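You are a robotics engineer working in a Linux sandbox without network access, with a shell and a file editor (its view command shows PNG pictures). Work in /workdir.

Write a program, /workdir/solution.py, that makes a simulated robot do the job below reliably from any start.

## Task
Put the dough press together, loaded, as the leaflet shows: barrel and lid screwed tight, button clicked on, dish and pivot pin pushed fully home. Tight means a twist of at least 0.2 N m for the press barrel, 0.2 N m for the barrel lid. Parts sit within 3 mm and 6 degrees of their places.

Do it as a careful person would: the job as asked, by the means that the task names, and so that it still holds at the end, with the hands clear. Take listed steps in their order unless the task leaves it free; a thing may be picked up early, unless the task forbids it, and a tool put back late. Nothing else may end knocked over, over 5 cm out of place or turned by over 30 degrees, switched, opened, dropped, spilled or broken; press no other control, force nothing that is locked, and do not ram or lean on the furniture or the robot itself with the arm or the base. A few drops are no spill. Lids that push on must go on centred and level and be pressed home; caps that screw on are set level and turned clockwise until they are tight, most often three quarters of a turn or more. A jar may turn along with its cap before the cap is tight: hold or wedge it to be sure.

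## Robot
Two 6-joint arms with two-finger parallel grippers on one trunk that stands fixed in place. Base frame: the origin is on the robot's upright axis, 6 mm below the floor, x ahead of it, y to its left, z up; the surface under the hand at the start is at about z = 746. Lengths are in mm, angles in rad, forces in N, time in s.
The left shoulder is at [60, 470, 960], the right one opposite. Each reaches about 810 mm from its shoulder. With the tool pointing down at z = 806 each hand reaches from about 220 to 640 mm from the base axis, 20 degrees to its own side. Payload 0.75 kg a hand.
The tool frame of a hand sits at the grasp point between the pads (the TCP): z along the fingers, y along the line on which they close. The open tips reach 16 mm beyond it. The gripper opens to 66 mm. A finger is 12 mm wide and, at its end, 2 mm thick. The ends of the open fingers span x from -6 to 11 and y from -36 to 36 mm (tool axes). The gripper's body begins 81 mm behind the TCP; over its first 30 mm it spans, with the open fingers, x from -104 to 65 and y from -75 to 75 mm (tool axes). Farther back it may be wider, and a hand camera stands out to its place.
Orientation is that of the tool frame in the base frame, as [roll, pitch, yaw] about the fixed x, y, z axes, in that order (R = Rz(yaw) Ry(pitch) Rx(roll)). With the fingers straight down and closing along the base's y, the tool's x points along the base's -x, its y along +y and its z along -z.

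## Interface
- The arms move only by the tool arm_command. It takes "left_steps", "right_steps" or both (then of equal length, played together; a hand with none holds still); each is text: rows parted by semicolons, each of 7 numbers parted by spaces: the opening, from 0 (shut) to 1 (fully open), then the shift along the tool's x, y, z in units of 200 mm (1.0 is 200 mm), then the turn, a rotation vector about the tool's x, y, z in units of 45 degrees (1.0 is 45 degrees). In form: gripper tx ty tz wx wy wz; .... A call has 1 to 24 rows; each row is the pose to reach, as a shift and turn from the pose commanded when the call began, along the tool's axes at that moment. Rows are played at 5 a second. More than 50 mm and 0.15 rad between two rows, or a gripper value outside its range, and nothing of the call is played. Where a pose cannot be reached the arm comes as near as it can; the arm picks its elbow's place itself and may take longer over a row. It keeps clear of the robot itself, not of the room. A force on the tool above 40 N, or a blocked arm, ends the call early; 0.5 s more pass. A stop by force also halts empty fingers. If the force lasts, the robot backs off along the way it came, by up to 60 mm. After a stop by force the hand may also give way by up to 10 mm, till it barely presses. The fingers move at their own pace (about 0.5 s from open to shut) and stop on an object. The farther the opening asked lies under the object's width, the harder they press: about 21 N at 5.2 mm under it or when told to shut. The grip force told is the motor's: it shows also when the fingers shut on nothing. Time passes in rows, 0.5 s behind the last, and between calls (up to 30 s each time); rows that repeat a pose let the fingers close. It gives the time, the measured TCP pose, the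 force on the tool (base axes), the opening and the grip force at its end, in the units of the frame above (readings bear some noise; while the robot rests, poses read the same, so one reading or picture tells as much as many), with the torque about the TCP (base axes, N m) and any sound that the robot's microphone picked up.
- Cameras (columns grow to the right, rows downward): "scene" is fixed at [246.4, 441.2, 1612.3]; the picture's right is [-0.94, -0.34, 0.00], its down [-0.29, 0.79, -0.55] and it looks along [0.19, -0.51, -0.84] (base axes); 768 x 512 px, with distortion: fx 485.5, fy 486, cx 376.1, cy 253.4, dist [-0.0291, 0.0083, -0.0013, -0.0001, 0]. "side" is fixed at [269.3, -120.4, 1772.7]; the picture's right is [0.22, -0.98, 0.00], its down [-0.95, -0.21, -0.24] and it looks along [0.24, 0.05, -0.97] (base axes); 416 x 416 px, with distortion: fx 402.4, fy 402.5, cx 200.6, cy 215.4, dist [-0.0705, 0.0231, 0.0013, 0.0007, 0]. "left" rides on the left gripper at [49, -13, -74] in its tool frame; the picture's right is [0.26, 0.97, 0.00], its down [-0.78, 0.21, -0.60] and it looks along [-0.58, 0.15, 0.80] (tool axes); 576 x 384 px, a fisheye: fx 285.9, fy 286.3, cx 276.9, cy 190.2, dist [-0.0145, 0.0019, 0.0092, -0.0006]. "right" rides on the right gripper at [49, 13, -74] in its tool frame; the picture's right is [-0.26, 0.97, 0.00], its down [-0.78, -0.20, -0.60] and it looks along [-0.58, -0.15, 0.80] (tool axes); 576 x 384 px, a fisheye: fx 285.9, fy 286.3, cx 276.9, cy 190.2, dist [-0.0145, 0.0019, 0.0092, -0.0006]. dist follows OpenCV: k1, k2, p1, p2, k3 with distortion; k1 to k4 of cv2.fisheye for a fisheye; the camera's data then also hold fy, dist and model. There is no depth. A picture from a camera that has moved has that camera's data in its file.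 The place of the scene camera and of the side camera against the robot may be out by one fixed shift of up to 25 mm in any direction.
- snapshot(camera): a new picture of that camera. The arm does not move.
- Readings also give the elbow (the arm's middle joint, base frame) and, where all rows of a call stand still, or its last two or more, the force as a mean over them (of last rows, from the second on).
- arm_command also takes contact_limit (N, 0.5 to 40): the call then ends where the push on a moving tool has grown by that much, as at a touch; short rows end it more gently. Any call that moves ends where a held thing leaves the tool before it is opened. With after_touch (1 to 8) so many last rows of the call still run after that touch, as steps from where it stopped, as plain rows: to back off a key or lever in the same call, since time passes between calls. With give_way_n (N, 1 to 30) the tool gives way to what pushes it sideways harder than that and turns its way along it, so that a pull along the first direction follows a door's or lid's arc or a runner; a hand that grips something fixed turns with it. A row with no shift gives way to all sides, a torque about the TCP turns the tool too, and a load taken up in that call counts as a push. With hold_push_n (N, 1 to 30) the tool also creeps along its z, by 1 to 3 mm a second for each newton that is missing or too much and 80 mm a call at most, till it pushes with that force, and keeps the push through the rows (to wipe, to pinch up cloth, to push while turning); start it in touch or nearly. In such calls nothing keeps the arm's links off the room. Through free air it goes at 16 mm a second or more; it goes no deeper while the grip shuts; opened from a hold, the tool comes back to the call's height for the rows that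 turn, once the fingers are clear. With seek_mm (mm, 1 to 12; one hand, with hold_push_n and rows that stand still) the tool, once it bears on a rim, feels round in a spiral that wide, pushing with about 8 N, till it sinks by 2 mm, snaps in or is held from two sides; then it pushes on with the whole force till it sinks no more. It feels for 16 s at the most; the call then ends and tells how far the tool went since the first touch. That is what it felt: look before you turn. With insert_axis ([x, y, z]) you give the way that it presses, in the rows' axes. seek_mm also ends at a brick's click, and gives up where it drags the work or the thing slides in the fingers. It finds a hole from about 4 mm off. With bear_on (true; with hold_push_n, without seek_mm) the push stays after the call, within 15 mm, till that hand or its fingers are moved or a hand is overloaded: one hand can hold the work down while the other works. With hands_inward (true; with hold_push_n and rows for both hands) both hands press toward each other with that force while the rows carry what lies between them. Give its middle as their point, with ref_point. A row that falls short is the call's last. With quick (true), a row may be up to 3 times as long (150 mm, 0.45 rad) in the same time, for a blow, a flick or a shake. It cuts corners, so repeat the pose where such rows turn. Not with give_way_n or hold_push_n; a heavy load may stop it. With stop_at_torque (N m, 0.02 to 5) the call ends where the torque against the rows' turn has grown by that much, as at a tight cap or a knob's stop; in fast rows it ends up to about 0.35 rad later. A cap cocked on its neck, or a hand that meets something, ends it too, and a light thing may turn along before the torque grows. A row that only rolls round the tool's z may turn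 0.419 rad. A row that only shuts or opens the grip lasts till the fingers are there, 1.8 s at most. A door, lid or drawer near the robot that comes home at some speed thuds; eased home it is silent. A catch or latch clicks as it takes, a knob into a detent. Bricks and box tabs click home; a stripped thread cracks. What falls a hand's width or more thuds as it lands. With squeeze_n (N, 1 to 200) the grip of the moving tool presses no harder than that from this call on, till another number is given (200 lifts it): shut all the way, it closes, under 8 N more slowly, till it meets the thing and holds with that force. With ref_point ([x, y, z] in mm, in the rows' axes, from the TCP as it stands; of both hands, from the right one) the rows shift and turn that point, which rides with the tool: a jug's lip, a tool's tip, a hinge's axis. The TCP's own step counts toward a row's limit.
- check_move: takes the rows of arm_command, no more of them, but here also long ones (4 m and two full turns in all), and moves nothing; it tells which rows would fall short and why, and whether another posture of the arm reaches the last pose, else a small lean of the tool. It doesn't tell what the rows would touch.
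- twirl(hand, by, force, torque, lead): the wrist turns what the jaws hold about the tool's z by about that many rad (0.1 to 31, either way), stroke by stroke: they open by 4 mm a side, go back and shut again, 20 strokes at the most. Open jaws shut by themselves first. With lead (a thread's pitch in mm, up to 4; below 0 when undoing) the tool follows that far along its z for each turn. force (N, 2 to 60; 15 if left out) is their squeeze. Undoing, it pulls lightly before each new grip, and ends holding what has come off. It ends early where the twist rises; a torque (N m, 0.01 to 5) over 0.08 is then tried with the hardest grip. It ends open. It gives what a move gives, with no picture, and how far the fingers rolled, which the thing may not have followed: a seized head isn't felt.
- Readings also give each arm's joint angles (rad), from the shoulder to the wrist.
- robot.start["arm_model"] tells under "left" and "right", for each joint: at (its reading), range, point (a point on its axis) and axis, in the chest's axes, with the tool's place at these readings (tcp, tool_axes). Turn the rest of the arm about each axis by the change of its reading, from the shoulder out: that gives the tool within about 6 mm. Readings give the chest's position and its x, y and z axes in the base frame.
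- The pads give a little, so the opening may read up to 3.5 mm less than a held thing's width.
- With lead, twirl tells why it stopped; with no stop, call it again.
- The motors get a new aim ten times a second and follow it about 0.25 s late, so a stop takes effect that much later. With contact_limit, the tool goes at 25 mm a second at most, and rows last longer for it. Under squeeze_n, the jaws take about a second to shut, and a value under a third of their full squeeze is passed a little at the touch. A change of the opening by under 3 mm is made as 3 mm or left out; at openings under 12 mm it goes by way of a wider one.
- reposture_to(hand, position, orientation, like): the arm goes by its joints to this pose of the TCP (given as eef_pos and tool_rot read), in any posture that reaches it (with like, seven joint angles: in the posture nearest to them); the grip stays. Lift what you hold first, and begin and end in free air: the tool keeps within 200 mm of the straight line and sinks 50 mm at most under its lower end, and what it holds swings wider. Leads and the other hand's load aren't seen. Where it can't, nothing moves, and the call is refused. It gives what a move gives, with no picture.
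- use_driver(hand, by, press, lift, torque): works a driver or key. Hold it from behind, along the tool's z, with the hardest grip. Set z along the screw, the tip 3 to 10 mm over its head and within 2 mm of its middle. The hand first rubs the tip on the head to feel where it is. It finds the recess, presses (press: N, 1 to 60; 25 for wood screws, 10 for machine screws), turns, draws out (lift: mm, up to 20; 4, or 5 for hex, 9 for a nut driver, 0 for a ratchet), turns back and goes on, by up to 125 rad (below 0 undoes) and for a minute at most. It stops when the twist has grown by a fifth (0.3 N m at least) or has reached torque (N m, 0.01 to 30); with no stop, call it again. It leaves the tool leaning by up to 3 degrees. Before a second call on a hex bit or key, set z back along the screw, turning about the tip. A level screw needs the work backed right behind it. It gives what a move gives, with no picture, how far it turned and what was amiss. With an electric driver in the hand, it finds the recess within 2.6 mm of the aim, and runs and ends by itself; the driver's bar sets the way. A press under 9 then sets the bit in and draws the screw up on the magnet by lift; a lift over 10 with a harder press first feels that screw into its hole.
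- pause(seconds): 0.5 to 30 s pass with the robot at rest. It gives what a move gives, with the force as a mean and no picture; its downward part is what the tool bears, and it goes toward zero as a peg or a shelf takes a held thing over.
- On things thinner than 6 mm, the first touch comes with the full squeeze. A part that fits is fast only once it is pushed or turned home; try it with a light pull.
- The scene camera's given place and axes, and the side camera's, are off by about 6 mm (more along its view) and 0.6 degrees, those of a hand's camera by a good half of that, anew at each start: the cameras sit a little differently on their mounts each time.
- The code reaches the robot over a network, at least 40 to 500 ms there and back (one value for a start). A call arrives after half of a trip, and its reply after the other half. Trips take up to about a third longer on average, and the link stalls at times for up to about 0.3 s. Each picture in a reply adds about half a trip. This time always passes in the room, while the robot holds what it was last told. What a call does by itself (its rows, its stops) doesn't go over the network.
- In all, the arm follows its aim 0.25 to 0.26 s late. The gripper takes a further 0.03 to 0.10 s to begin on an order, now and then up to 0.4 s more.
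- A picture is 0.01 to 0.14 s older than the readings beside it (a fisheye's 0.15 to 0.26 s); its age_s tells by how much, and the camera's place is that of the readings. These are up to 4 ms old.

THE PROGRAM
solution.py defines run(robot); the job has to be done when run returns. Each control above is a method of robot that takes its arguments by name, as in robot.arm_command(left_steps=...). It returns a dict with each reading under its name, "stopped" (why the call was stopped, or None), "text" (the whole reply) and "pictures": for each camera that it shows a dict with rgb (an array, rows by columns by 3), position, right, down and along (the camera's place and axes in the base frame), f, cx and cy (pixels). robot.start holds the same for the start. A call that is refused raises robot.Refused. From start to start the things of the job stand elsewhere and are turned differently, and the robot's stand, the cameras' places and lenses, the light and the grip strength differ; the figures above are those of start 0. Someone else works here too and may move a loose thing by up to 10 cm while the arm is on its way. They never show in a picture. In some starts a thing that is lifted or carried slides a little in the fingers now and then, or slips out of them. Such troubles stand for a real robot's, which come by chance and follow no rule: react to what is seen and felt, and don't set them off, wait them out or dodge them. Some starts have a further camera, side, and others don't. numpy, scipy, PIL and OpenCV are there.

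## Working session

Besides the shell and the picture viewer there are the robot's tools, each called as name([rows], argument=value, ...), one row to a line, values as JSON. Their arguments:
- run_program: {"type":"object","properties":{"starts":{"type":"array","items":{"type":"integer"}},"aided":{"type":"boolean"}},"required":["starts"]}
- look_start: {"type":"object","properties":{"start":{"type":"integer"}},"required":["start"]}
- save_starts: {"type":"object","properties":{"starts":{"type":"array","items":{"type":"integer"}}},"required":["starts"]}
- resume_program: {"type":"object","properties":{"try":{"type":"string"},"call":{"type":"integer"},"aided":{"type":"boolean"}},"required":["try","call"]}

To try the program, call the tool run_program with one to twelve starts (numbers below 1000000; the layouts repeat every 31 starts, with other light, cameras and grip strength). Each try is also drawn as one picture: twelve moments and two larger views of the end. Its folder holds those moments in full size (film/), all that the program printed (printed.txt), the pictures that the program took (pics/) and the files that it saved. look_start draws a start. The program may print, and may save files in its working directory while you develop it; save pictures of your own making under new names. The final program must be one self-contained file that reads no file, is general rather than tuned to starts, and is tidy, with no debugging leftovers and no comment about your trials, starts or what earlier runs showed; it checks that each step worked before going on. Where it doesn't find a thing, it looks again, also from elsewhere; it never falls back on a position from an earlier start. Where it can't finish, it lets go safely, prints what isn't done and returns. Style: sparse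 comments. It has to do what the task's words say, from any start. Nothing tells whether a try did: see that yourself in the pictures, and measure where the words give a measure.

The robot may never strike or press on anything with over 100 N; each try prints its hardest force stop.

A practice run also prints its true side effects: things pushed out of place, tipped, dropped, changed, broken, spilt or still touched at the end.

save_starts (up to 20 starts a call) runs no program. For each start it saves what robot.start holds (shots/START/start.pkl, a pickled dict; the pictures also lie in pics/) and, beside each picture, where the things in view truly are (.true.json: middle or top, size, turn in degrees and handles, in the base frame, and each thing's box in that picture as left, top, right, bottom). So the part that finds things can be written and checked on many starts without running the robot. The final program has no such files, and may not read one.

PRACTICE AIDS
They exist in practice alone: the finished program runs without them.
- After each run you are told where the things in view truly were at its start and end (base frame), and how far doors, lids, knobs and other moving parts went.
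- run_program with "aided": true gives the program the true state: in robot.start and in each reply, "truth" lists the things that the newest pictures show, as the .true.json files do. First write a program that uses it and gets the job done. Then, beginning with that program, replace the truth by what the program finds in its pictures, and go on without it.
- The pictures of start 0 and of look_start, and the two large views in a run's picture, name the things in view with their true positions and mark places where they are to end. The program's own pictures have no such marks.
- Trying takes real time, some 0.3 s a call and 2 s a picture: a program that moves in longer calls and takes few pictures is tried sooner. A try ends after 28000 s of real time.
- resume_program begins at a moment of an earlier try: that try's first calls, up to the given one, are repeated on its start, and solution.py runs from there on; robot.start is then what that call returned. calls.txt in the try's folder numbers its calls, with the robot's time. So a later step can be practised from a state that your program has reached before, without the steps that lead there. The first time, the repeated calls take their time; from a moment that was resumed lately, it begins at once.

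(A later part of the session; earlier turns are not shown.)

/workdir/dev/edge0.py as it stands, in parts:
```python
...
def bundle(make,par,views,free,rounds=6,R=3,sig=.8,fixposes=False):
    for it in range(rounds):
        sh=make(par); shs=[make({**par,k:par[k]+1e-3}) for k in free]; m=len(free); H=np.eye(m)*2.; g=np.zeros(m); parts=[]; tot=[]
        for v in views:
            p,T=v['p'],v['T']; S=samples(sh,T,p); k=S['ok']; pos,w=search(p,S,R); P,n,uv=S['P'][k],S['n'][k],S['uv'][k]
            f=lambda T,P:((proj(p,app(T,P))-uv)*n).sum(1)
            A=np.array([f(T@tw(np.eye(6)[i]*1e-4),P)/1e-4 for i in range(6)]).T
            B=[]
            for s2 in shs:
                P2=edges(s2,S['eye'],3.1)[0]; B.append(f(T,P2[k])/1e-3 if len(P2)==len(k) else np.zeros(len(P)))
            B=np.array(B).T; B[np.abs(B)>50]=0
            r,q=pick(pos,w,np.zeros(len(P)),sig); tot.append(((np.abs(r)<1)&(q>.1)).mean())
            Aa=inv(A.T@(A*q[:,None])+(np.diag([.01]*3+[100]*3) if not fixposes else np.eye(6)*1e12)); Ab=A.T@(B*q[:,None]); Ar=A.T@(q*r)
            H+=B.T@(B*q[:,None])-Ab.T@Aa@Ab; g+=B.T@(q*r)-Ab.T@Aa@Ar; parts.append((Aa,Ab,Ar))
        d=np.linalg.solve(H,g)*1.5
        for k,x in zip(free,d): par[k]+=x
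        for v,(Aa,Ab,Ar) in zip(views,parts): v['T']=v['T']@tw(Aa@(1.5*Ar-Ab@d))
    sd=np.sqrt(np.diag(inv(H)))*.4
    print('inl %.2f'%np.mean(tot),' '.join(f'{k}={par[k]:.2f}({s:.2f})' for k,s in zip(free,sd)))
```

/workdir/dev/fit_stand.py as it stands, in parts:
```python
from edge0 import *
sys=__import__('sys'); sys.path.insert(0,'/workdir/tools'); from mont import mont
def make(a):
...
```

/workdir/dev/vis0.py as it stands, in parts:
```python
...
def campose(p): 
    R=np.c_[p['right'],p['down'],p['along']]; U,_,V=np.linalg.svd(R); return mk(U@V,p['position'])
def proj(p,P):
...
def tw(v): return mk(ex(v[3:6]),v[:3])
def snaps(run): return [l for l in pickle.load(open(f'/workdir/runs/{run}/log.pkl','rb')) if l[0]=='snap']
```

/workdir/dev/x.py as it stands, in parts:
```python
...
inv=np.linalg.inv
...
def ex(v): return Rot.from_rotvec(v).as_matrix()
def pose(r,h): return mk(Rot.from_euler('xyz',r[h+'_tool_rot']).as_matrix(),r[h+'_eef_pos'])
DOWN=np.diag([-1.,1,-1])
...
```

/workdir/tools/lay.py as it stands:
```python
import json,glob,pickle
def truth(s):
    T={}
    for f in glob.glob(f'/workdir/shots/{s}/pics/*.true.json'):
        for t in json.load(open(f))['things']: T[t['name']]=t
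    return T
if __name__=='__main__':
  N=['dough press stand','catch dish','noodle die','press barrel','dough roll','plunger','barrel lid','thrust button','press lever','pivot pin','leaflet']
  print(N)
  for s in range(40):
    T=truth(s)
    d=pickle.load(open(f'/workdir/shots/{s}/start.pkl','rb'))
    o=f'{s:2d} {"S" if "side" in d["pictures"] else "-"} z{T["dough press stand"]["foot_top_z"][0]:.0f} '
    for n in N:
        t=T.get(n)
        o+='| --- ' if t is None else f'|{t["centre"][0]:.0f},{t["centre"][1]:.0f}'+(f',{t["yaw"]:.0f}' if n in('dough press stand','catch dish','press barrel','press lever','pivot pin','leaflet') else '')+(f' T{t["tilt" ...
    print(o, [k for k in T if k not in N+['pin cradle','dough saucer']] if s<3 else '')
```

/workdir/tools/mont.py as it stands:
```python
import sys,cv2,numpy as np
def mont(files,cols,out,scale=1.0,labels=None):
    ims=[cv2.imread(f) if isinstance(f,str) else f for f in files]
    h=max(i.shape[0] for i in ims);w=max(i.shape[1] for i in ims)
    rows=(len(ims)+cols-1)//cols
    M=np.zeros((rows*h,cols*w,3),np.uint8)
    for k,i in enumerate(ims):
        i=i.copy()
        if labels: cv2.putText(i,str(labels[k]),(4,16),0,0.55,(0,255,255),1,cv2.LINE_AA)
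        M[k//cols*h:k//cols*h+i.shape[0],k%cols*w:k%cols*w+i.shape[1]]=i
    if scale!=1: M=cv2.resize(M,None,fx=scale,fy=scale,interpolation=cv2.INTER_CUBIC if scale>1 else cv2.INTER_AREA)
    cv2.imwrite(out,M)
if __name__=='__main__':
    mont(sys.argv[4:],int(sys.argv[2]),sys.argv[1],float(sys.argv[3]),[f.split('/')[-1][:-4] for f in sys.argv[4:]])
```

View /workdir/v/m.png

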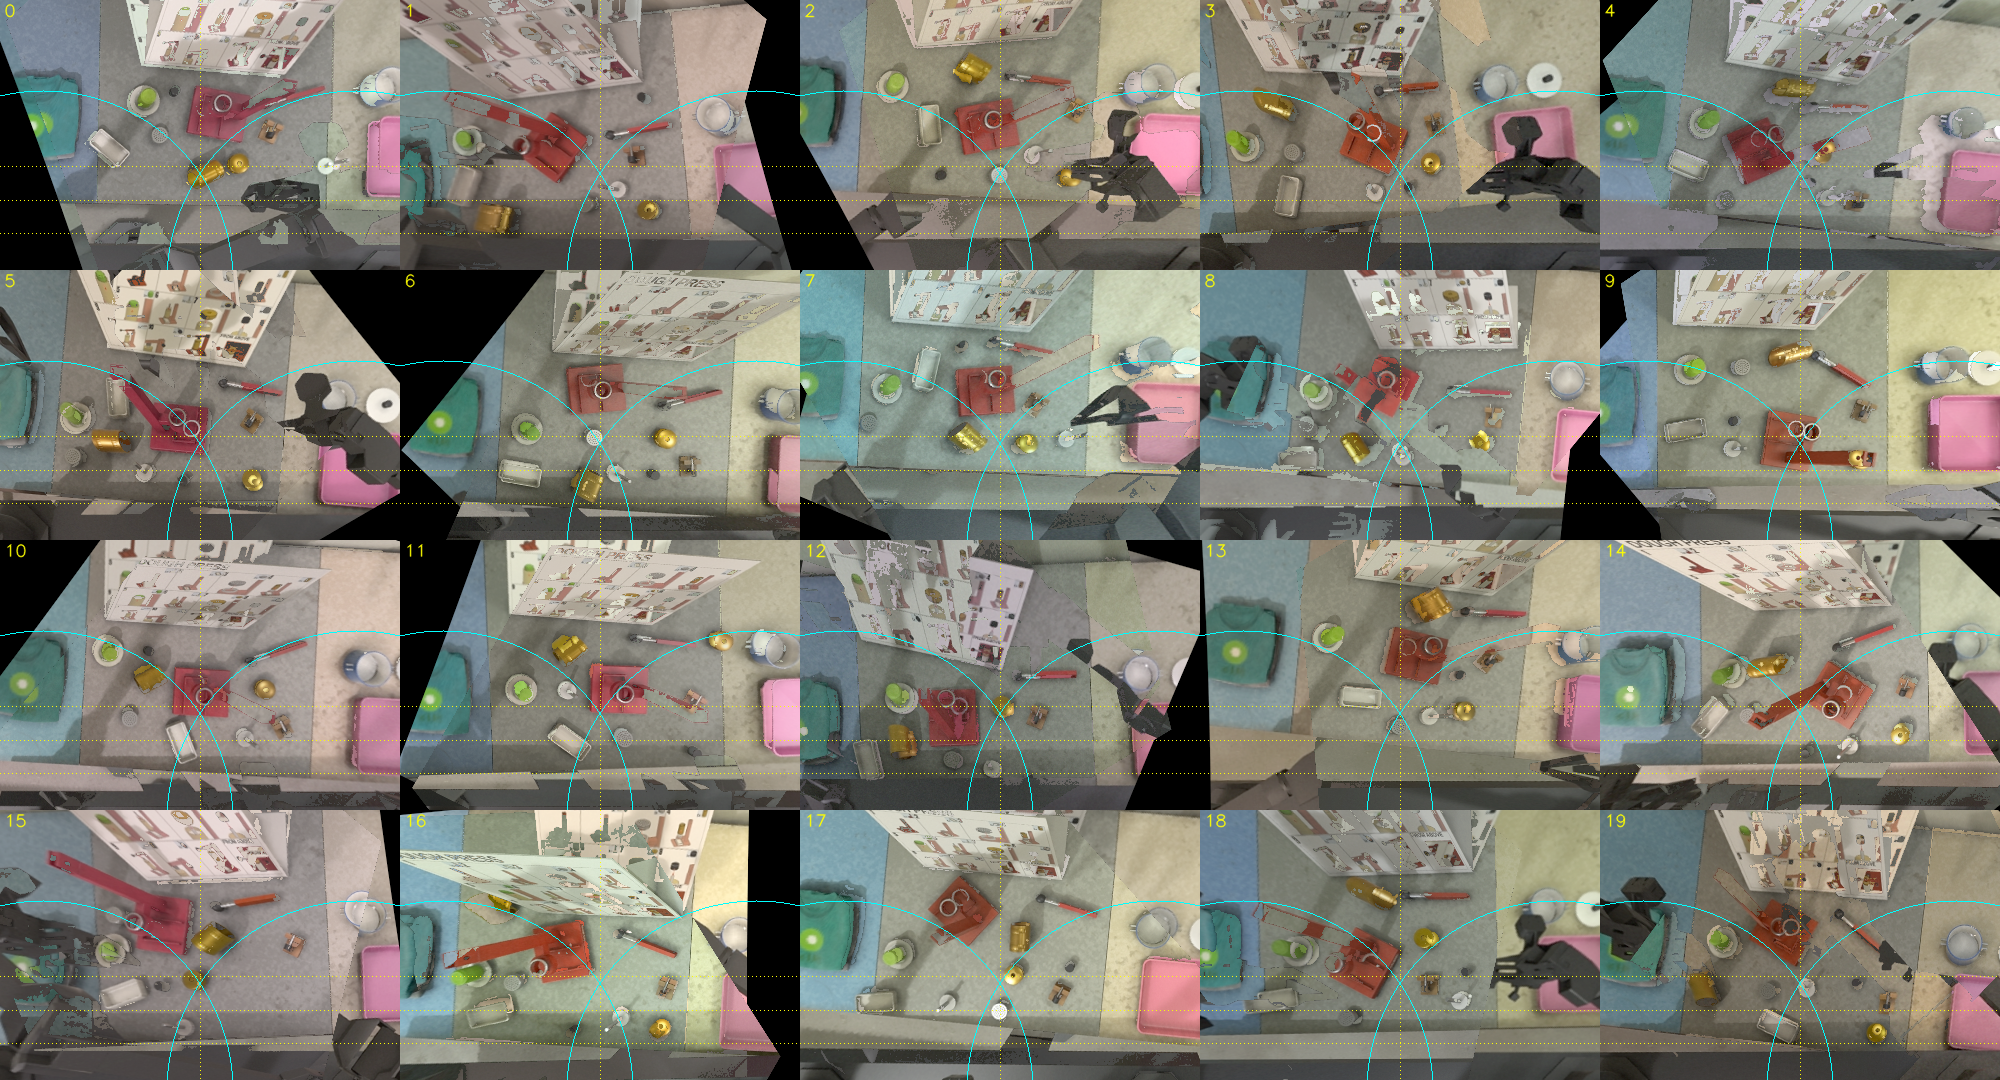

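```bash
cd /workdir; mkdir -p src
cat > src/a_math.py <<'E'
"""Assemble the dough press: dish, die, barrel, dough, plunger, lid, button, lever, pin.

Lengths are in mm. Poses are 4 x 4 matrices in the base frame. The stand serves as the
calibration target for the arms, and every part is measured in the hand before it is fitted.
"""
import itertools

import cv2
import numpy as np
from numpy.linalg import inv, norm
from scipy.optimize import least_squares
from scipy.spatial import ConvexHull
from scipy.spatial.transform import Rotation

rad, deg = np.radians, np.degrees
UP = np.array([0., 0., 1.])
TWIST_UNITS = np.array([1, 1, 1, .01, .01, .01])


class Trouble(Exception):
    """A step did not work out."""


def shift(x=0., y=0., z=0.):
    T = np.eye(4)
    T[:3, 3] = x, y, z
    return T


def turn(axis, angle):
    T = np.eye(4)
    i, j = (axis + 1) % 3, (axis + 2) % 3
    T[i, i] = T[j, j] = np.cos(angle)
    T[j, i] = np.sin(angle)
    T[i, j] = -T[j, i]
    return T


def rx(angle):
    return turn(0, angle)


def ry(angle):
    return turn(1, angle)


def rz(angle):
    return turn(2, angle)


def frame(R, p):
    T = np.eye(4)
    T[:3, :3] = R[:3, :3]
    T[:3, 3] = p
    return T


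def twist(v):
    """The pose for a shift v[:3] and a rotation vector v[3:]."""
    return frame(cv2.Rodrigues(np.array(v[3:6], float))[0], v[:3])


def untwist(T):
    return np.r_[T[:3, 3], Rotation.from_matrix(T[:3, :3]).as_rotvec()]


def place(T, points):
    return np.asarray(points, float) @ T[:3, :3].T + T[:3, 3]


def unit(v):
    return v / (norm(v, axis=-1, keepdims=True) + 1e-12)


def wrap(angle, period=2 * np.pi):
    return (angle + period / 2) % period - period / 2


def heading(T, axis=0):
    return np.arctan2(T[1, axis], T[0, axis])


def between(A, B, t):
    spin = untwist(B @ inv(A))[3:]
    return frame(twist(np.r_[0, 0, 0, spin * t]) @ A, A[:3, 3] * (1 - t) + B[:3, 3] * t)


def lean(a, b):
    return np.arccos(np.clip(unit(a) @ unit(b), -1, 1))


def swing(a, b):
    """The shortest rotation that takes direction a to direction b."""
    return twist(np.r_[0, 0, 0, unit(np.cross(a, b)) * lean(a, b)])
E
cat > src/b_solids.py <<'E'
# ---------------------------------------------------------------- solids
# edges(eye, step) gives points on visible edges, with tangents and outward directions.
# hit(eye, rays, shrink) gives the ray parameter of the first hit; gap(points) a distance.

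class Box:
    def __init__(self, tint, x, y, z, bevel=0., trim=0.):
        self.tint, self.bevel, self.trim = tint, bevel, trim
        self.ends = np.array([sorted(x), sorted(y), sorted(z)], float).T

    def edges(self, eye, step):
        out = []
        for a, i, j in itertools.product(range(3), (0, 1), (0, 1)):
            u, v = (a + 1) % 3, (a + 2) % 3
            away, along = np.zeros(3), np.eye(3)[a]
            away[u], away[v] = 2 * i - 1, 2 * j - 1
            corner = self.ends[0] + along * self.trim
            corner[u], corner[v] = self.ends[i, u], self.ends[j, v]
            facing = ((eye - corner) * away > 0).sum()
            length = self.ends[1, a] - self.ends[0, a] - 2 * self.trim
            if facing == 0 or length <= 0:
                continue
            if self.bevel:
                graze = unit(np.cross(along, eye - corner))
                graze = unit(away) if facing == 2 else graze * np.sign(graze @ away)
                corner = corner + self.bevel * (graze - away)
            n = max(1, int(length / step))
            points = corner + np.outer((np.arange(n) + .5) / n * length, along)
            out.append((points, np.tile(along, (n, 1)), np.tile(away, (n, 1))))
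        return out

    def hit(self, eye, rays, shrink):
        a, b = (self.ends[0] + shrink - eye) / rays, (self.ends[1] - shrink - eye) / rays
        near, far = np.minimum(a, b).max(1), np.maximum(a, b).min(1)
        return np.where((near < far) & (near > 0), near, np.inf)

    def gap(self, points):
        d = np.maximum(self.ends[0] - points, points - self.ends[1])
        return norm(np.maximum(d, 0), axis=-1) + np.minimum(d.max(-1), 0)


class Tube:
    def __init__(self, tint, radius, z, bore=0., at=np.eye(4), bevel=0.):
        self.tint, self.radius, self.z, self.bore, self.bevel = tint, radius, z, bore, bevel
        self.at, self.back = at, inv(at)

    def edges(self, eye, step):
        eye, out = place(self.back, eye), []
        for radius, side in ((self.radius, 1), (self.bore, -1))[:1 + (self.bore > 0)]:
            n = max(12, int(2 * np.pi * radius / step))
            a = np.arange(n) * 2 * np.pi / n
            radial, along = np.c_[np.cos(a), np.sin(a), 0 * a], np.c_[-np.sin(a), np.cos(a), 0 * a]
            for z, up in zip(self.z, (-1, 1)):
                points, away = radial * radius + UP * z, radial * side + UP * up
                wall, face = ((eye - points) * radial).sum(1) * side > 0, (eye[2] - z) * up > 0
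                if self.bevel and side > 0:
                    graze = unit(np.cross(along, eye - points))
                    graze *= np.sign((graze * away).sum(1))[:, None]
                    points = points + self.bevel * (np.where((wall & face)[:, None], unit(away), graze) - away)
                out.append((points[wall | face], along[wall | face], away[wall | face]))
        reach, n = norm(eye[:2]), int((self.z[1] - self.z[0] - 2 * self.bevel) / step)
        if reach > 1.05 * self.radius and n > 0:
            heights = np.linspace(self.z[0] + self.bevel, self.z[1] - self.bevel, 2 * n + 1)[1::2]
            for side in (-1, 1):
                a = np.arctan2(eye[1], eye[0]) + side * np.arccos(self.radius / reach)
                radial = np.tile([np.cos(a), np.sin(a), 0], (n, 1))
                out.append((radial * self.radius + np.outer(heights, UP), np.tile(UP, (n, 1)), radial))
        R = self.at[:3, :3].T
        return [(place(self.at, points), along @ R, away @ R) for points, along, away in out]

    def hit(self, eye, rays, shrink):
        eye, rays = place(self.back, eye), rays @ self.at[:3, :3]
        square = rays[:, 0] ** 2 + rays[:, 1] ** 2 + 1e-12
        middle = -(rays[:, :2] @ eye[:2]) / square

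        def span(radius):
            half = np.sqrt(np.maximum(middle ** 2 - (eye[:2] @ eye[:2] - radius ** 2) / square, 0))
            return middle - half, middle + half

        a, b = (self.z[0] + shrink - eye[2]) / rays[:, 2], (self.z[1] - shrink - eye[2]) / rays[:, 2]
        near, far = span(self.radius - shrink)
        near, far = np.maximum(np.minimum(a, b), near), np.minimum(np.maximum(a, b), far)
        if self.bore:
            a, b = span(self.bore + shrink)
            near = np.where((near > a) & (near < b), b, near)
        return np.where((near < far) & (near > 0), near, np.inf)

    def gap(self, points):
        p = place(self.back, points)
        a = np.hypot(p[..., 0], p[..., 1]) - self.radius
        b = np.maximum(self.z[0] - p[..., 2], p[..., 2] - self.z[1])
        return np.hypot(np.maximum(a, 0), np.maximum(b, 0)) + np.minimum(np.maximum(a, b), 0)


class Ball:
    def __init__(self, tint, radius, middle):
        self.tint, self.radius, self.middle = tint, radius, np.array(middle, float)

    def edges(self, eye, step):
        view, ratio = unit(eye - self.middle), self.radius / norm(eye - self.middle)
        first, n = unit(np.cross(view, [.1, .9, .2])), max(12, int(2 * np.pi * self.radius / step))
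        a = np.arange(n) * 2 * np.pi / n
        radial = np.outer(np.cos(a), first) + np.outer(np.sin(a), np.cross(view, first))
        away = radial * np.sqrt(1 - ratio ** 2) + view * ratio
        return [(self.middle + away * self.radius, np.cross(view, radial), away)]

    def hit(self, eye, rays, shrink):
        eye, square = eye - self.middle, (rays ** 2).sum(1)
        middle = -(rays @ eye) / square
        half = middle ** 2 - (eye @ eye - (self.radius - shrink) ** 2) / square
        return np.where((half > 0) & (middle > 0), middle - np.sqrt(np.maximum(half, 0)), np.inf)

    def gap(self, points):
        return norm(points - self.middle, axis=-1) - self.radius


class Holes:
    """Round dark marks on the plane z = 0 of a frame."""
    tint = 'hole'

    def __init__(self, radius, at, middles=((0, 0, 0),)):
        self.radius, self.at, self.middles = radius, at, np.array(middles, float)

    def edges(self, eye, step):
        if unit(place(inv(self.at), eye))[2] < .2:
            return []
        n = max(4, int(12 * self.radius / step))
        a = np.tile(np.arange(n) * 2 * np.pi / n, len(self.middles))
        radial, along = np.c_[np.cos(a), np.sin(a), 0 * a], np.c_[-np.sin(a), np.cos(a), 0 * a]
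        points, R = np.repeat(self.middles, n, 0) + radial * self.radius, self.at[:3, :3].T
        return [(place(self.at, points), along @ R, radial @ R)]

    def hit(self, eye, rays, shrink):
        return np.full(len(rays), np.inf)

    def gap(self, points):
        return np.full(points.shape[:-1], np.inf)


class Hull:
    """A convex solid that only hides or obstructs."""
    tint = 'none'

    def __init__(self, corners):
        self.planes = np.unique(ConvexHull(corners).equations.round(4), axis=0)

    def edges(self, eye, step):
        return []

    def hit(self, eye, rays, shrink):
        slope = rays @ self.planes[:, :3].T
        t = -(self.planes[:, :3] @ eye + self.planes[:, 3] + shrink) / slope
        near, far = np.where(slope < 0, t, 0).max(1), np.where(slope > 0, t, np.inf).min(1)
        return np.where(near < far, near, np.inf)

    def gap(self, points):
        return (points @ self.planes[:, :3].T + self.planes[:, 3]).max(-1)


class Wire:
    """A lone straight edge."""

    def __init__(self, tint, start, end, away):
        self.tint, self.start, self.end, self.away = tint, np.array(start, float), np.array(end, float), away

    def edges(self, eye, step):
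        n = max(4, int(norm(self.end - self.start) / step))
        points = np.linspace(self.start, self.end, n)
        return [(points, np.tile(unit(self.end - self.start), (n, 1)), np.tile(self.away, (n, 1)))]

    hit, gap = Holes.hit, Holes.gap


def hits(shape, eye, rays, shrink=0.):
    with np.errstate(all='ignore'):
        return np.array([solid.hit(eye, rays, shrink) for solid in shape])
E
cat > src/d_track.py <<'E'
# ---------------------------------------------------------------- fitting shapes to pictures

def tint_of(name, colours):
    """How much the colours look like the tint; about 1 for a clear case."""
    r, g, b = colours[..., 0], colours[..., 1], colours[..., 2]
    total = r + g + b + 24
    red = 4 * (r - g - .7 * abs(g - b)) / total
    if name == 'red':
        return red
    if name == 'steel':
        return -red
    if name == 'gold':
        return 4 * (g - b) / total - .3 * np.maximum(red, 0) - 4 * np.maximum(g - r, 0) / total
    if name == 'green':
        return (6 * g - 4 * r - 2 * b) / total
    if name == 'white':
        return 1.5 * np.log(total) - 2 * abs(r - b) / total
    if name == 'black':
        return -np.log(total) - 3 * abs(r - b) / total
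    return -np.log(total)


class Picture:
    def __init__(self, data):
        self.data, self.size = data, np.array(data['rgb'].shape[1::-1])
        self.image = cv2.GaussianBlur(data['rgb'].astype(np.float32), (0, 0), .6)
        u, _, v = np.linalg.svd(np.c_[data['right'], data['down'], data['along']])
        self.pose = frame(u @ v, data['position'])
        self.focal = data['f']

    def project(self, points):
        """Pixels of points given in the camera's frame."""
        x, y, z, k = points[..., 0], points[..., 1], points[..., 2], self.data.get('dist', [0] * 5)
        if self.data.get('model') == 'fisheye':
            r = np.hypot(x, y) + 1e-9
            angle = np.minimum(np.arctan2(r, z), 1.6)
            s = angle ** 2
            scale = angle * (1 + s * (k[0] + s * (k[1] + s * (k[2] + s * k[3])))) / r
            a, b = x * scale, y * scale
        else:
            x, y = x / np.maximum(z, 1), y / np.maximum(z, 1)
            s = np.minimum(x * x + y * y, 2)
            scale = 1 + s * (k[0] + s * (k[1] + s * k[4]))
            a = x * scale + 2 * k[2] * x * y + k[3] * (s + 2 * x * x)
            b = y * scale + 2 * k[3] * x * y + k[2] * (s + 2 * y * y)
        return np.stack([self.focal * a + self.data['cx'], self.data.get('fy', self.focal) * b + self.data['cy']], -1)

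    def inside(self, pixels, margin=4):
        within = ((pixels > margin) & (pixels < self.size - 1 - margin)).all(-1)
        if self.data.get('model') == 'fisheye':
            within &= norm(pixels - [self.data['cx'], self.data['cy']], axis=-1) < 1.03 * self.focal - margin
        return within

    def colours(self, pixels):
        pixels = pixels.astype(np.float32)
        return cv2.remap(self.image, pixels[..., 0], pixels[..., 1], cv2.INTER_CUBIC, borderMode=cv2.BORDER_REPLICATE)


def hidden(points, blockers, margin=-.8):
    """Which points lie behind a blocker; all in the camera's frame."""
    covered, reach = np.zeros(len(points), bool), norm(points, axis=1)
    for shape, pose in blockers:
        covered |= hits(shape, inv(pose)[:3, 3], points @ pose[:3, :3], margin).min(0) < 1 - 3 / reach
    return covered


class Outline:
    """The visible edge points of a shape at a pose in the camera's frame."""

    def __init__(self, picture, shape, pose, blockers=(), step=3.1):
        eye = inv(pose)[:3, 3]
        found = [(*edge, np.full(len(edge[0]), i)) for i, solid in enumerate(shape) for edge in solid.edges(eye, step)]
        points, along, away, owner = (np.concatenate(column) for column in zip(*found))
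        rays = points - eye
        reach = norm(rays, axis=1)
        outward = unit(np.cross(rays, along))
        outward *= np.where((outward * away).sum(1) < 0, -1, 1)[:, None]
        tints = np.array([solid.tint for solid in shape] + ['none'])
        aside = outward * reach[:, None] * .004
        outer, inner = hits(shape, eye, rays + aside), hits(shape, eye, rays - aside)
        beyond = tints[np.where(np.isfinite(outer.min(0)), outer.argmin(0), -1)]
        alike = beyond == tints[owner]
        seam = alike & (outer.argmin(0) != inner.argmin(0))
        seam &= np.maximum(abs(outer.min(0) - 1), abs(inner.min(0) - 1)) * reach < 4
        pixels = picture.project(place(pose, points))
        tangent = picture.project(place(pose, points + along)) - pixels
        normal = unit(tangent[:, ::-1] * [1, -1])
        normal *= np.sign(((picture.project(place(pose, points + outward)) - pixels) * normal).sum(1))[:, None]
        keep = ~seam & (hits(shape, eye, rays, .35).min(0) > 1 - 1.2 / reach)
        keep &= norm(tangent, axis=1) > .12 * picture.focal / reach
        whole = keep.sum()
        keep &= picture.inside(pixels) & ~hidden(place(pose, points), blockers)
        self.share, self.keep = keep.sum() / max(whole, 1), keep
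        self.points, self.pixels, self.normal = points[keep], pixels[keep], normal[keep]
        self.kind, self.owner = np.where(alike, 'crease', tints[owner])[keep], owner[keep]

    def evidence(self, picture, reach):
        """Offsets along each normal, with the contrast and the edge's plausibility there."""
        offsets = np.arange(-reach - 2, reach + 2.1, .5)
        line = self.pixels[:, None] + self.normal[:, None] * offsets[None, :, None]
        tangent = (self.normal[:, ::-1] * [1, -1])[:, None] * np.where(self.kind == 'hole', .4, 1)[:, None, None]
        profile = sum(picture.colours(line + tangent * k) for k in (-1, 0, 1)) / 3
        contrast = norm(profile[:, 5:-3] - profile[:, 3:-5], axis=2)
        weight = contrast / (contrast + 8)
        for kind in set(self.kind):
            rows = self.kind == kind
            if kind in ('crease', 'grey'):
                weight[rows] *= .5
            else:
                tint = tint_of(kind, profile[rows])
                weight[rows] *= np.clip((tint[:, :-8] - tint[:, 8:]) / .4, 0, 1)
        return offsets[4:-4], contrast, weight

    def candidates(self, picture, reach):
        offsets, contrast, weight = self.evidence(picture, reach)
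        a, b, c = contrast[:, :-2], contrast[:, 1:-1], contrast[:, 2:]
        where = offsets[1:-1] + .25 * (a - c) / np.minimum(a - 2 * b + c, -1e-6)
        weight = np.where((b > a) & (b >= c) & (b > 2.5), weight[:, 1:-1], 0)
        best = np.argsort(-weight, axis=1)[:, :3]
        return np.take_along_axis(where, best, 1), np.take_along_axis(weight, best, 1)


FINE = ((6, 2.5), (4, 1.2), (3, .8))
WIDE = ((22, 11), (12, 5)) + FINE


class Fit:
    """Moves a shape till its edges lie on the picture's.

    spread is the uncertainty of the first pose in the shape's own axes (mm, degrees).
    info weighs a twist of the result; score is the share of edge points that found their edge.
    """

    def __init__(self, picture, shape, pose, spread, blockers=(), stages=FINE, step=3.1, start=None):
        prior = np.diag(1 / (np.array(spread, float) * [1, 1, 1, 1.75, 1.75, 1.75]) ** 2)
        self.pose, self.score, self.count, self.info = pose if start is None else start, 0., 0, prior * 0
        for reach, width in stages:
            self.outline = line = Outline(picture, shape, self.pose, blockers, step)
            if len(line.points) < 10:
                self.score = 0.
                return
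            where, weight = line.candidates(picture, reach)
            rows = np.arange(len(where))

            def offset(T):
                return ((picture.project(place(T, line.points)) - line.pixels) * line.normal).sum(1)

            slope = np.array([offset(self.pose @ twist(d * TWIST_UNITS * .01)) * 100 for d in np.eye(6)]).T
            for _ in range(5):
                miss = where - offset(self.pose)[:, None]
                trust = weight / (1 + (miss / width) ** 2) ** 2
                self.miss, self.trust = miss[rows, trust.argmax(1)], trust.max(1)
                self.info = slope.T @ (slope * self.trust[:, None]) / width ** 2
                drift = untwist(inv(pose) @ self.pose) / TWIST_UNITS
                pull = slope.T @ (self.trust * self.miss) / width ** 2 - prior @ drift
                self.pose = self.pose @ twist(np.linalg.solve(self.info + prior, pull) * TWIST_UNITS)
        good = (abs(self.miss) < 1.2) & (self.trust > .08)
        worth = np.where(line.kind == 'crease', .3, 1)
        self.count, self.score = good.sum(), good @ worth / worth.sum()
E
cat > tools/build.py <<'E'
import sys,glob,re
def build(final=False,tail=None,upto=None):
    out=[]
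    for f in sorted(glob.glob('/workdir/src/*.py')):
        if upto and f.split('/')[-1][0]>upto: continue
        if final and f.split('/')[-1].startswith('y_'): continue
        s=open(f).read().rstrip('\n')
        if final: s='\n'.join(l for l in s.split('\n') if not l.endswith('#D'))
        out.append(s)
    if tail: out.append(open(tail).read())
    return '\n\n\n'.join(out).rstrip('\n')+'\n'
if __name__=='__main__':
    a=sys.argv[1:]; src=build('final' in a,next((x for x in a if x.endswith('.py')),None)); compile(src,'solution.py','exec')
    open('/workdir/solution.py','w').write(src); print(len(src.split('\n')),'lines')
E
cat > tools/L.py <<'E'
import os; os.environ['OMP_NUM_THREADS']=os.environ['OPENBLAS_NUM_THREADS']='1'
import sys,pickle,glob,json,time; sys.path[:0]=['/workdir/tools']
import build as _b
open('/tmp/_lib.py','w').write(_b.build()); exec(compile(open('/tmp/_lib.py').read(),'/tmp/_lib.py','exec'),globals())
from mont import mont
from lay import truth
np.set_printoptions(precision=2,suppress=True,linewidth=170)
def snaps(run): return [l for l in pickle.load(open(glob.glob(f'/workdir/runs/{run}*')[0]+'/log.pkl','rb')) if l[0]=='snap']
def rpose(r,h): return frame(Rotation.from_euler('xyz',r[h+'_tool_rot']).as_matrix(),r[h+'_eef_pos'])
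def draw(pic,fits,sc=3,box=None,size=None,flip=True):
    fits=fits if isinstance(fits,list) else [fits]
    U=np.concatenate([(f.outline if hasattr(f,'outline') else f).pixels for f in fits]+[np.zeros((0,2))])
    if box is None: box=(*np.maximum(U.min(0)-10,0),*np.minimum(U.max(0)+10,pic.size)) if len(U) else (0,0,*pic.size)
    if size: sc=size/max(box[2]-box[0],box[3]-box[1])
    im=cv2.resize((255*(pic.data['rgb'][:,:,::-1]/255.)**.7).astype(np.uint8),None,fx=sc,fy=sc,interpolation=cv2.INTER_CUBIC)
    for f in fits:
        o=f.outline if hasattr(f,'outline') else f
        for j,(u,kd) in enumerate(zip(o.pixels,o.kind)):
            good=hasattr(f,'miss') and len(f.miss)==len(o.pixels) and abs(f.miss[j])<1.2 and f.trust[j]>.08
            cv2.circle(im,tuple(int(v) for v in (u+.5)*sc*16-8),16,((0,255,0) if kd!='crease' else (255,255,0)) if good else (255,0,255),-1,cv2.LINE_AA,4)
    b=(np.array(box)*sc).astype(int); im=im[b[1]:b[3],b[0]:b[2]]
    return (im[::-1,::-1] if flip else im).copy()
def bundle(make,par,views,free,rounds=6,R=3,sig=.8,spread=(10,10,10,5,5,5),step=3.1,quiet=False):
    """views: dict(p=Picture,T=pose in cam,T0=prior,b=blockers,kw=extra args of make,g=group id sharing a pose correction)"""
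    Pr=np.diag(1/(np.array(spread,float)*[1,1,1,1.75,1.75,1.75])**2); m=len(free)
    for v in views: v.setdefault('T0',v['T'])
    for it in range(rounds):
        H=np.eye(m)*.5; g=np.zeros(m); G={}; tot=[]
        for i,v in enumerate(views):
            kw=v.get('kw',{}); p,T=v['p'],v['T']; sh=make(par,**kw); S=Outline(p,sh,T,v.get('b',()),step)
            if len(S.points)<5: continue
            pos,w=S.candidates(p,R); eye=inv(T)[:3,3]
            f=lambda T,P:((p.project(place(T,P))-S.pixels)*S.normal).sum(1)
            A=np.array([(f(T@twist(d*TWIST_UNITS*1e-3),S.points)-f(T@twist(-d*TWIST_UNITS*1e-3),S.points))/2e-3 for d in np.eye(6)]).T; B=[]
            for k in free:
                P2=np.concatenate([e[0] for s in make({**par,k:par[k]+1e-4},**kw) for e in s.edges(eye,step)])
                B.append(f(T,P2[S.keep])/1e-4 if len(P2)==len(S.keep) else np.zeros(len(A)))
            B=np.array(B).T; B[np.abs(B)>60]=0
            q=w/(1+(pos/sig)**2)**2; r=pos[np.arange(len(q)),q.argmax(1)]; q=q.max(1); tot.append(((abs(r)<1.2)&(q>.08)).mean()); q=q/sig**2
            e=G.setdefault(v.get('g',i),dict(aa=Pr.copy(),ab=0,ar=-Pr@(untwist(inv(v['T0'])@T)/TWIST_UNITS),v=[]))
            e['aa']+=A.T@(A*q[:,None]); e['ab']+=A.T@(B*q[:,None]); e['ar']+=A.T@(q*r); e['v'].append(v)
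            H+=B.T@(B*q[:,None]); g+=B.T@(q*r)
        for e in G.values(): e['i']=inv(e['aa']); H-=e['ab'].T@e['i']@e['ab']; g-=e['ab'].T@e['i']@e['ar']
        d=np.linalg.solve(H,g)
        for k,x in zip(free,d): par[k]+=x
        for e in G.values():
            for v in e['v']: v['T']=v['T']@twist(e['i']@(e['ar']-e['ab']@d)*TWIST_UNITS)
    if not quiet: print('inl %.2f'%np.mean(tot),' '.join(f'{k}={par[k]:.2f}({s:.2f})' for k,s in zip(free,np.sqrt(np.diag(inv(H))))))
E
cat > tools/fit_finger.py <<'E'
from L import *
def make(a,w):
    g=type('P',(),a); out=[]
    W=[((g.xa,g.y0,16),(g.xc,g.y1,-50),(-1,0,0),.03,.97),((g.xa,g.y0,16),(g.xb,g.y0,16),(0,0,1),.2,.8),
       ((g.xh,g.yh,-28),(g.xi,g.y1,g.zi),(-1,0,0),0,.9),((g.xi,g.y1,g.zi),(g.xj,g.y2,-52),(-1,0,0),.15,.9),((4,g.y2,g.zb),(16,g.y2,g.zb),(0,0,1),0,1),
       ((g.xe,g.ye,13),(g.xf,g.yf,-25),(1,1,0),0,1)]
    for s in(-1,1):
        for p0,p1,o,t0,t1 in W:
            p0,p1=[(np.array(v)+[0,w/2,0])*[1,s,1] for v in(p0,p1)]; out.append(Wire('dark',p0+(p1-p0)*t0,p0+(p1-p0)*t1,np.array(o)*[1,s,1]))
    return out
par=dict(xa=-1.2,xb=8.2,xc=-25.5,y0=0.,y1=7.,y2=7.3,yh=5.,xh=7.8,xi=9.7,zi=-43,xj=18,zb=-56.2,xe=9.2,ye=4.8,xf=16.5,yf=21)
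V=[]
for s in range(40):
    d=pickle.load(open(f'/workdir/shots/{s}/start.pkl','rb'))
    for h in('left','right'): p=Picture(d['pictures'][h]); V.append(dict(p=p,T=inv(p.pose)@rpose(d,h),kw=dict(w=d[h+'_gripper_width']),g=(s,h)))
for l in [l for l in snaps('007') if l[2]=='finger'][:3]:
    p=Picture(l[3]['pictures']['right']); V.append(dict(p=p,T=V[33]['T'],kw=dict(w=l[4]['right_gripper_width']),g=(16,'right')))
for v in V:
    v['T0']=v['T']; v['T']=Fit(v['p'],make(par,65.9),v['T'],(3,3,3,1,1,1),stages=((45,30),(30,15))+WIDE,step=2).pose if v['kw']['w']>60 else V[33]['T']
for v in V[80:]: v['T']=V[33]['T']
for R,sig in((8,3),(4,1.5),(3,.8)): bundle(make,par,V,list(par),5,R,sig,(2.5,2.1,3,.35,.35,.35),step=2)
for h in(0,1):
    E=np.array([untwist(inv(v['T'])@v['T0']) for v in V[h:80:2]]); print(E.mean(0)[:3],deg(E.mean(0)[3:]),E.std(0)[:3],deg(E.std(0)[3:]))
F=[Fit(v['p'],make(par,**v['kw']),v['T'],(3,3,3,1,1,1),step=2) for v in V]; print(np.round([f.score for f in F],2)); print(np.sqrt(np.diag(inv(F[0].info))))
E
cd tools; time python3 fit_finger.py
```

```text
inl 0.94 xa=-1.12(0.29) xb=8.24(1.41) xc=-24.46(0.40) y0=-0.08(0.11) y1=6.23(0.18) y2=7.46(0.20) yh=4.44(0.44) xh=7.60(0.38) xi=10.36(0.30) zi=-43.20(0.28) xj=18.61(0.37) zb=-55.64(0.24) xe=9.18(0.32) ye=3.55(0.65) xf=16.90(0.31) yf=19.53(0.59)
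inl 0.94 xa=-1.11(0.27) xb=8.33(1.41) xc=-24.55(0.31) y0=-0.10(0.08) y1=6.28(0.11) y2=7.52(0.13) yh=4.70(0.24) xh=7.47(0.30) xi=10.32(0.27) zi=-43.07(0.20) xj=18.69(0.33) zb=-55.52(0.18) xe=9.17(0.28) ye=3.69(0.39) xf=16.90(0.27) yf=19.63(0.35)
inl 0.94 xa=-1.08(0.26) xb=8.57(1.41) xc=-24.57(0.27) y0=-0.13(0.05) y1=6.29(0.07) y2=7.52(0.08) yh=4.67(0.14) xh=7.51(0.27) xi=10.32(0.26) zi=-42.98(0.13) xj=18.78(0.29) zb=-55.44(0.13) xe=9.17(0.26) ye=3.74(0.24) xf=16.92(0.26) yf=19.66(0.22)
[ 1.09 -0.8   0.03] [-0.    0.04 -0.03] [2.67 2.16 3.49] [0.19 0.19 0.19]
[-1.1   0.21  1.33] [-0.04 -0.06  0.02] [2.76 1.62 3.43] [0.23 0.2  0.18]
[0.87 0.99 0.93 0.95 0.95 0.97 0.92 0.95 0.92 0.95 0.91 0.96 0.94 0.98 0.9  0.99 0.9  0.99 0.88 0.95 0.88 0.99 0.91 0.97 0.93 0.97 0.88 0.99 0.9  0.92 0.88 0.99 0.92
 0.95 0.9  0.99 0.92 0.95 0.91 0.99 0.92 0.97 0.91 0.99 0.89 0.97 0.95 0.94 0.91 0.94 0.92 0.99 0.9  0.95 0.92 0.97 0.92 0.99 0.92 0.97 0.9  0.98 0.94 0.97 0.92 0.98
 0.95 0.98 0.89 0.97 0.92 0.97 0.93 0.97 0.9  0.98 0.92 0.98 0.96 0.96 0.95 0.92 0.89]
[0.06 0.06 0.08 0.19 0.19 0.2 ]
real	0m15.404s
user	0m14.630s
sys	0m0.382s
```

```bash
cd /workdir; ls; ls src dev tools runs; wc -l src/*
```

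```text
dev
pics
runs
shots
solution.py
src
start0
tools
v
dev:
__pycache__
edge0.py
fit_err.py
fit_finger.py
fit_stand.py
stand0.pkl
vis0.py
x.py

runs:
003_start3
004_start20
005_start9
006_start9
007_start16

src:
a_math.py
b_solids.py
d_track.py

tools:
L.py
build.py
fit_finger.py
lay.py
mont.py
   94 src/a_math.py
  175 src/b_solids.py
  159 src/d_track.py
  428 total
```

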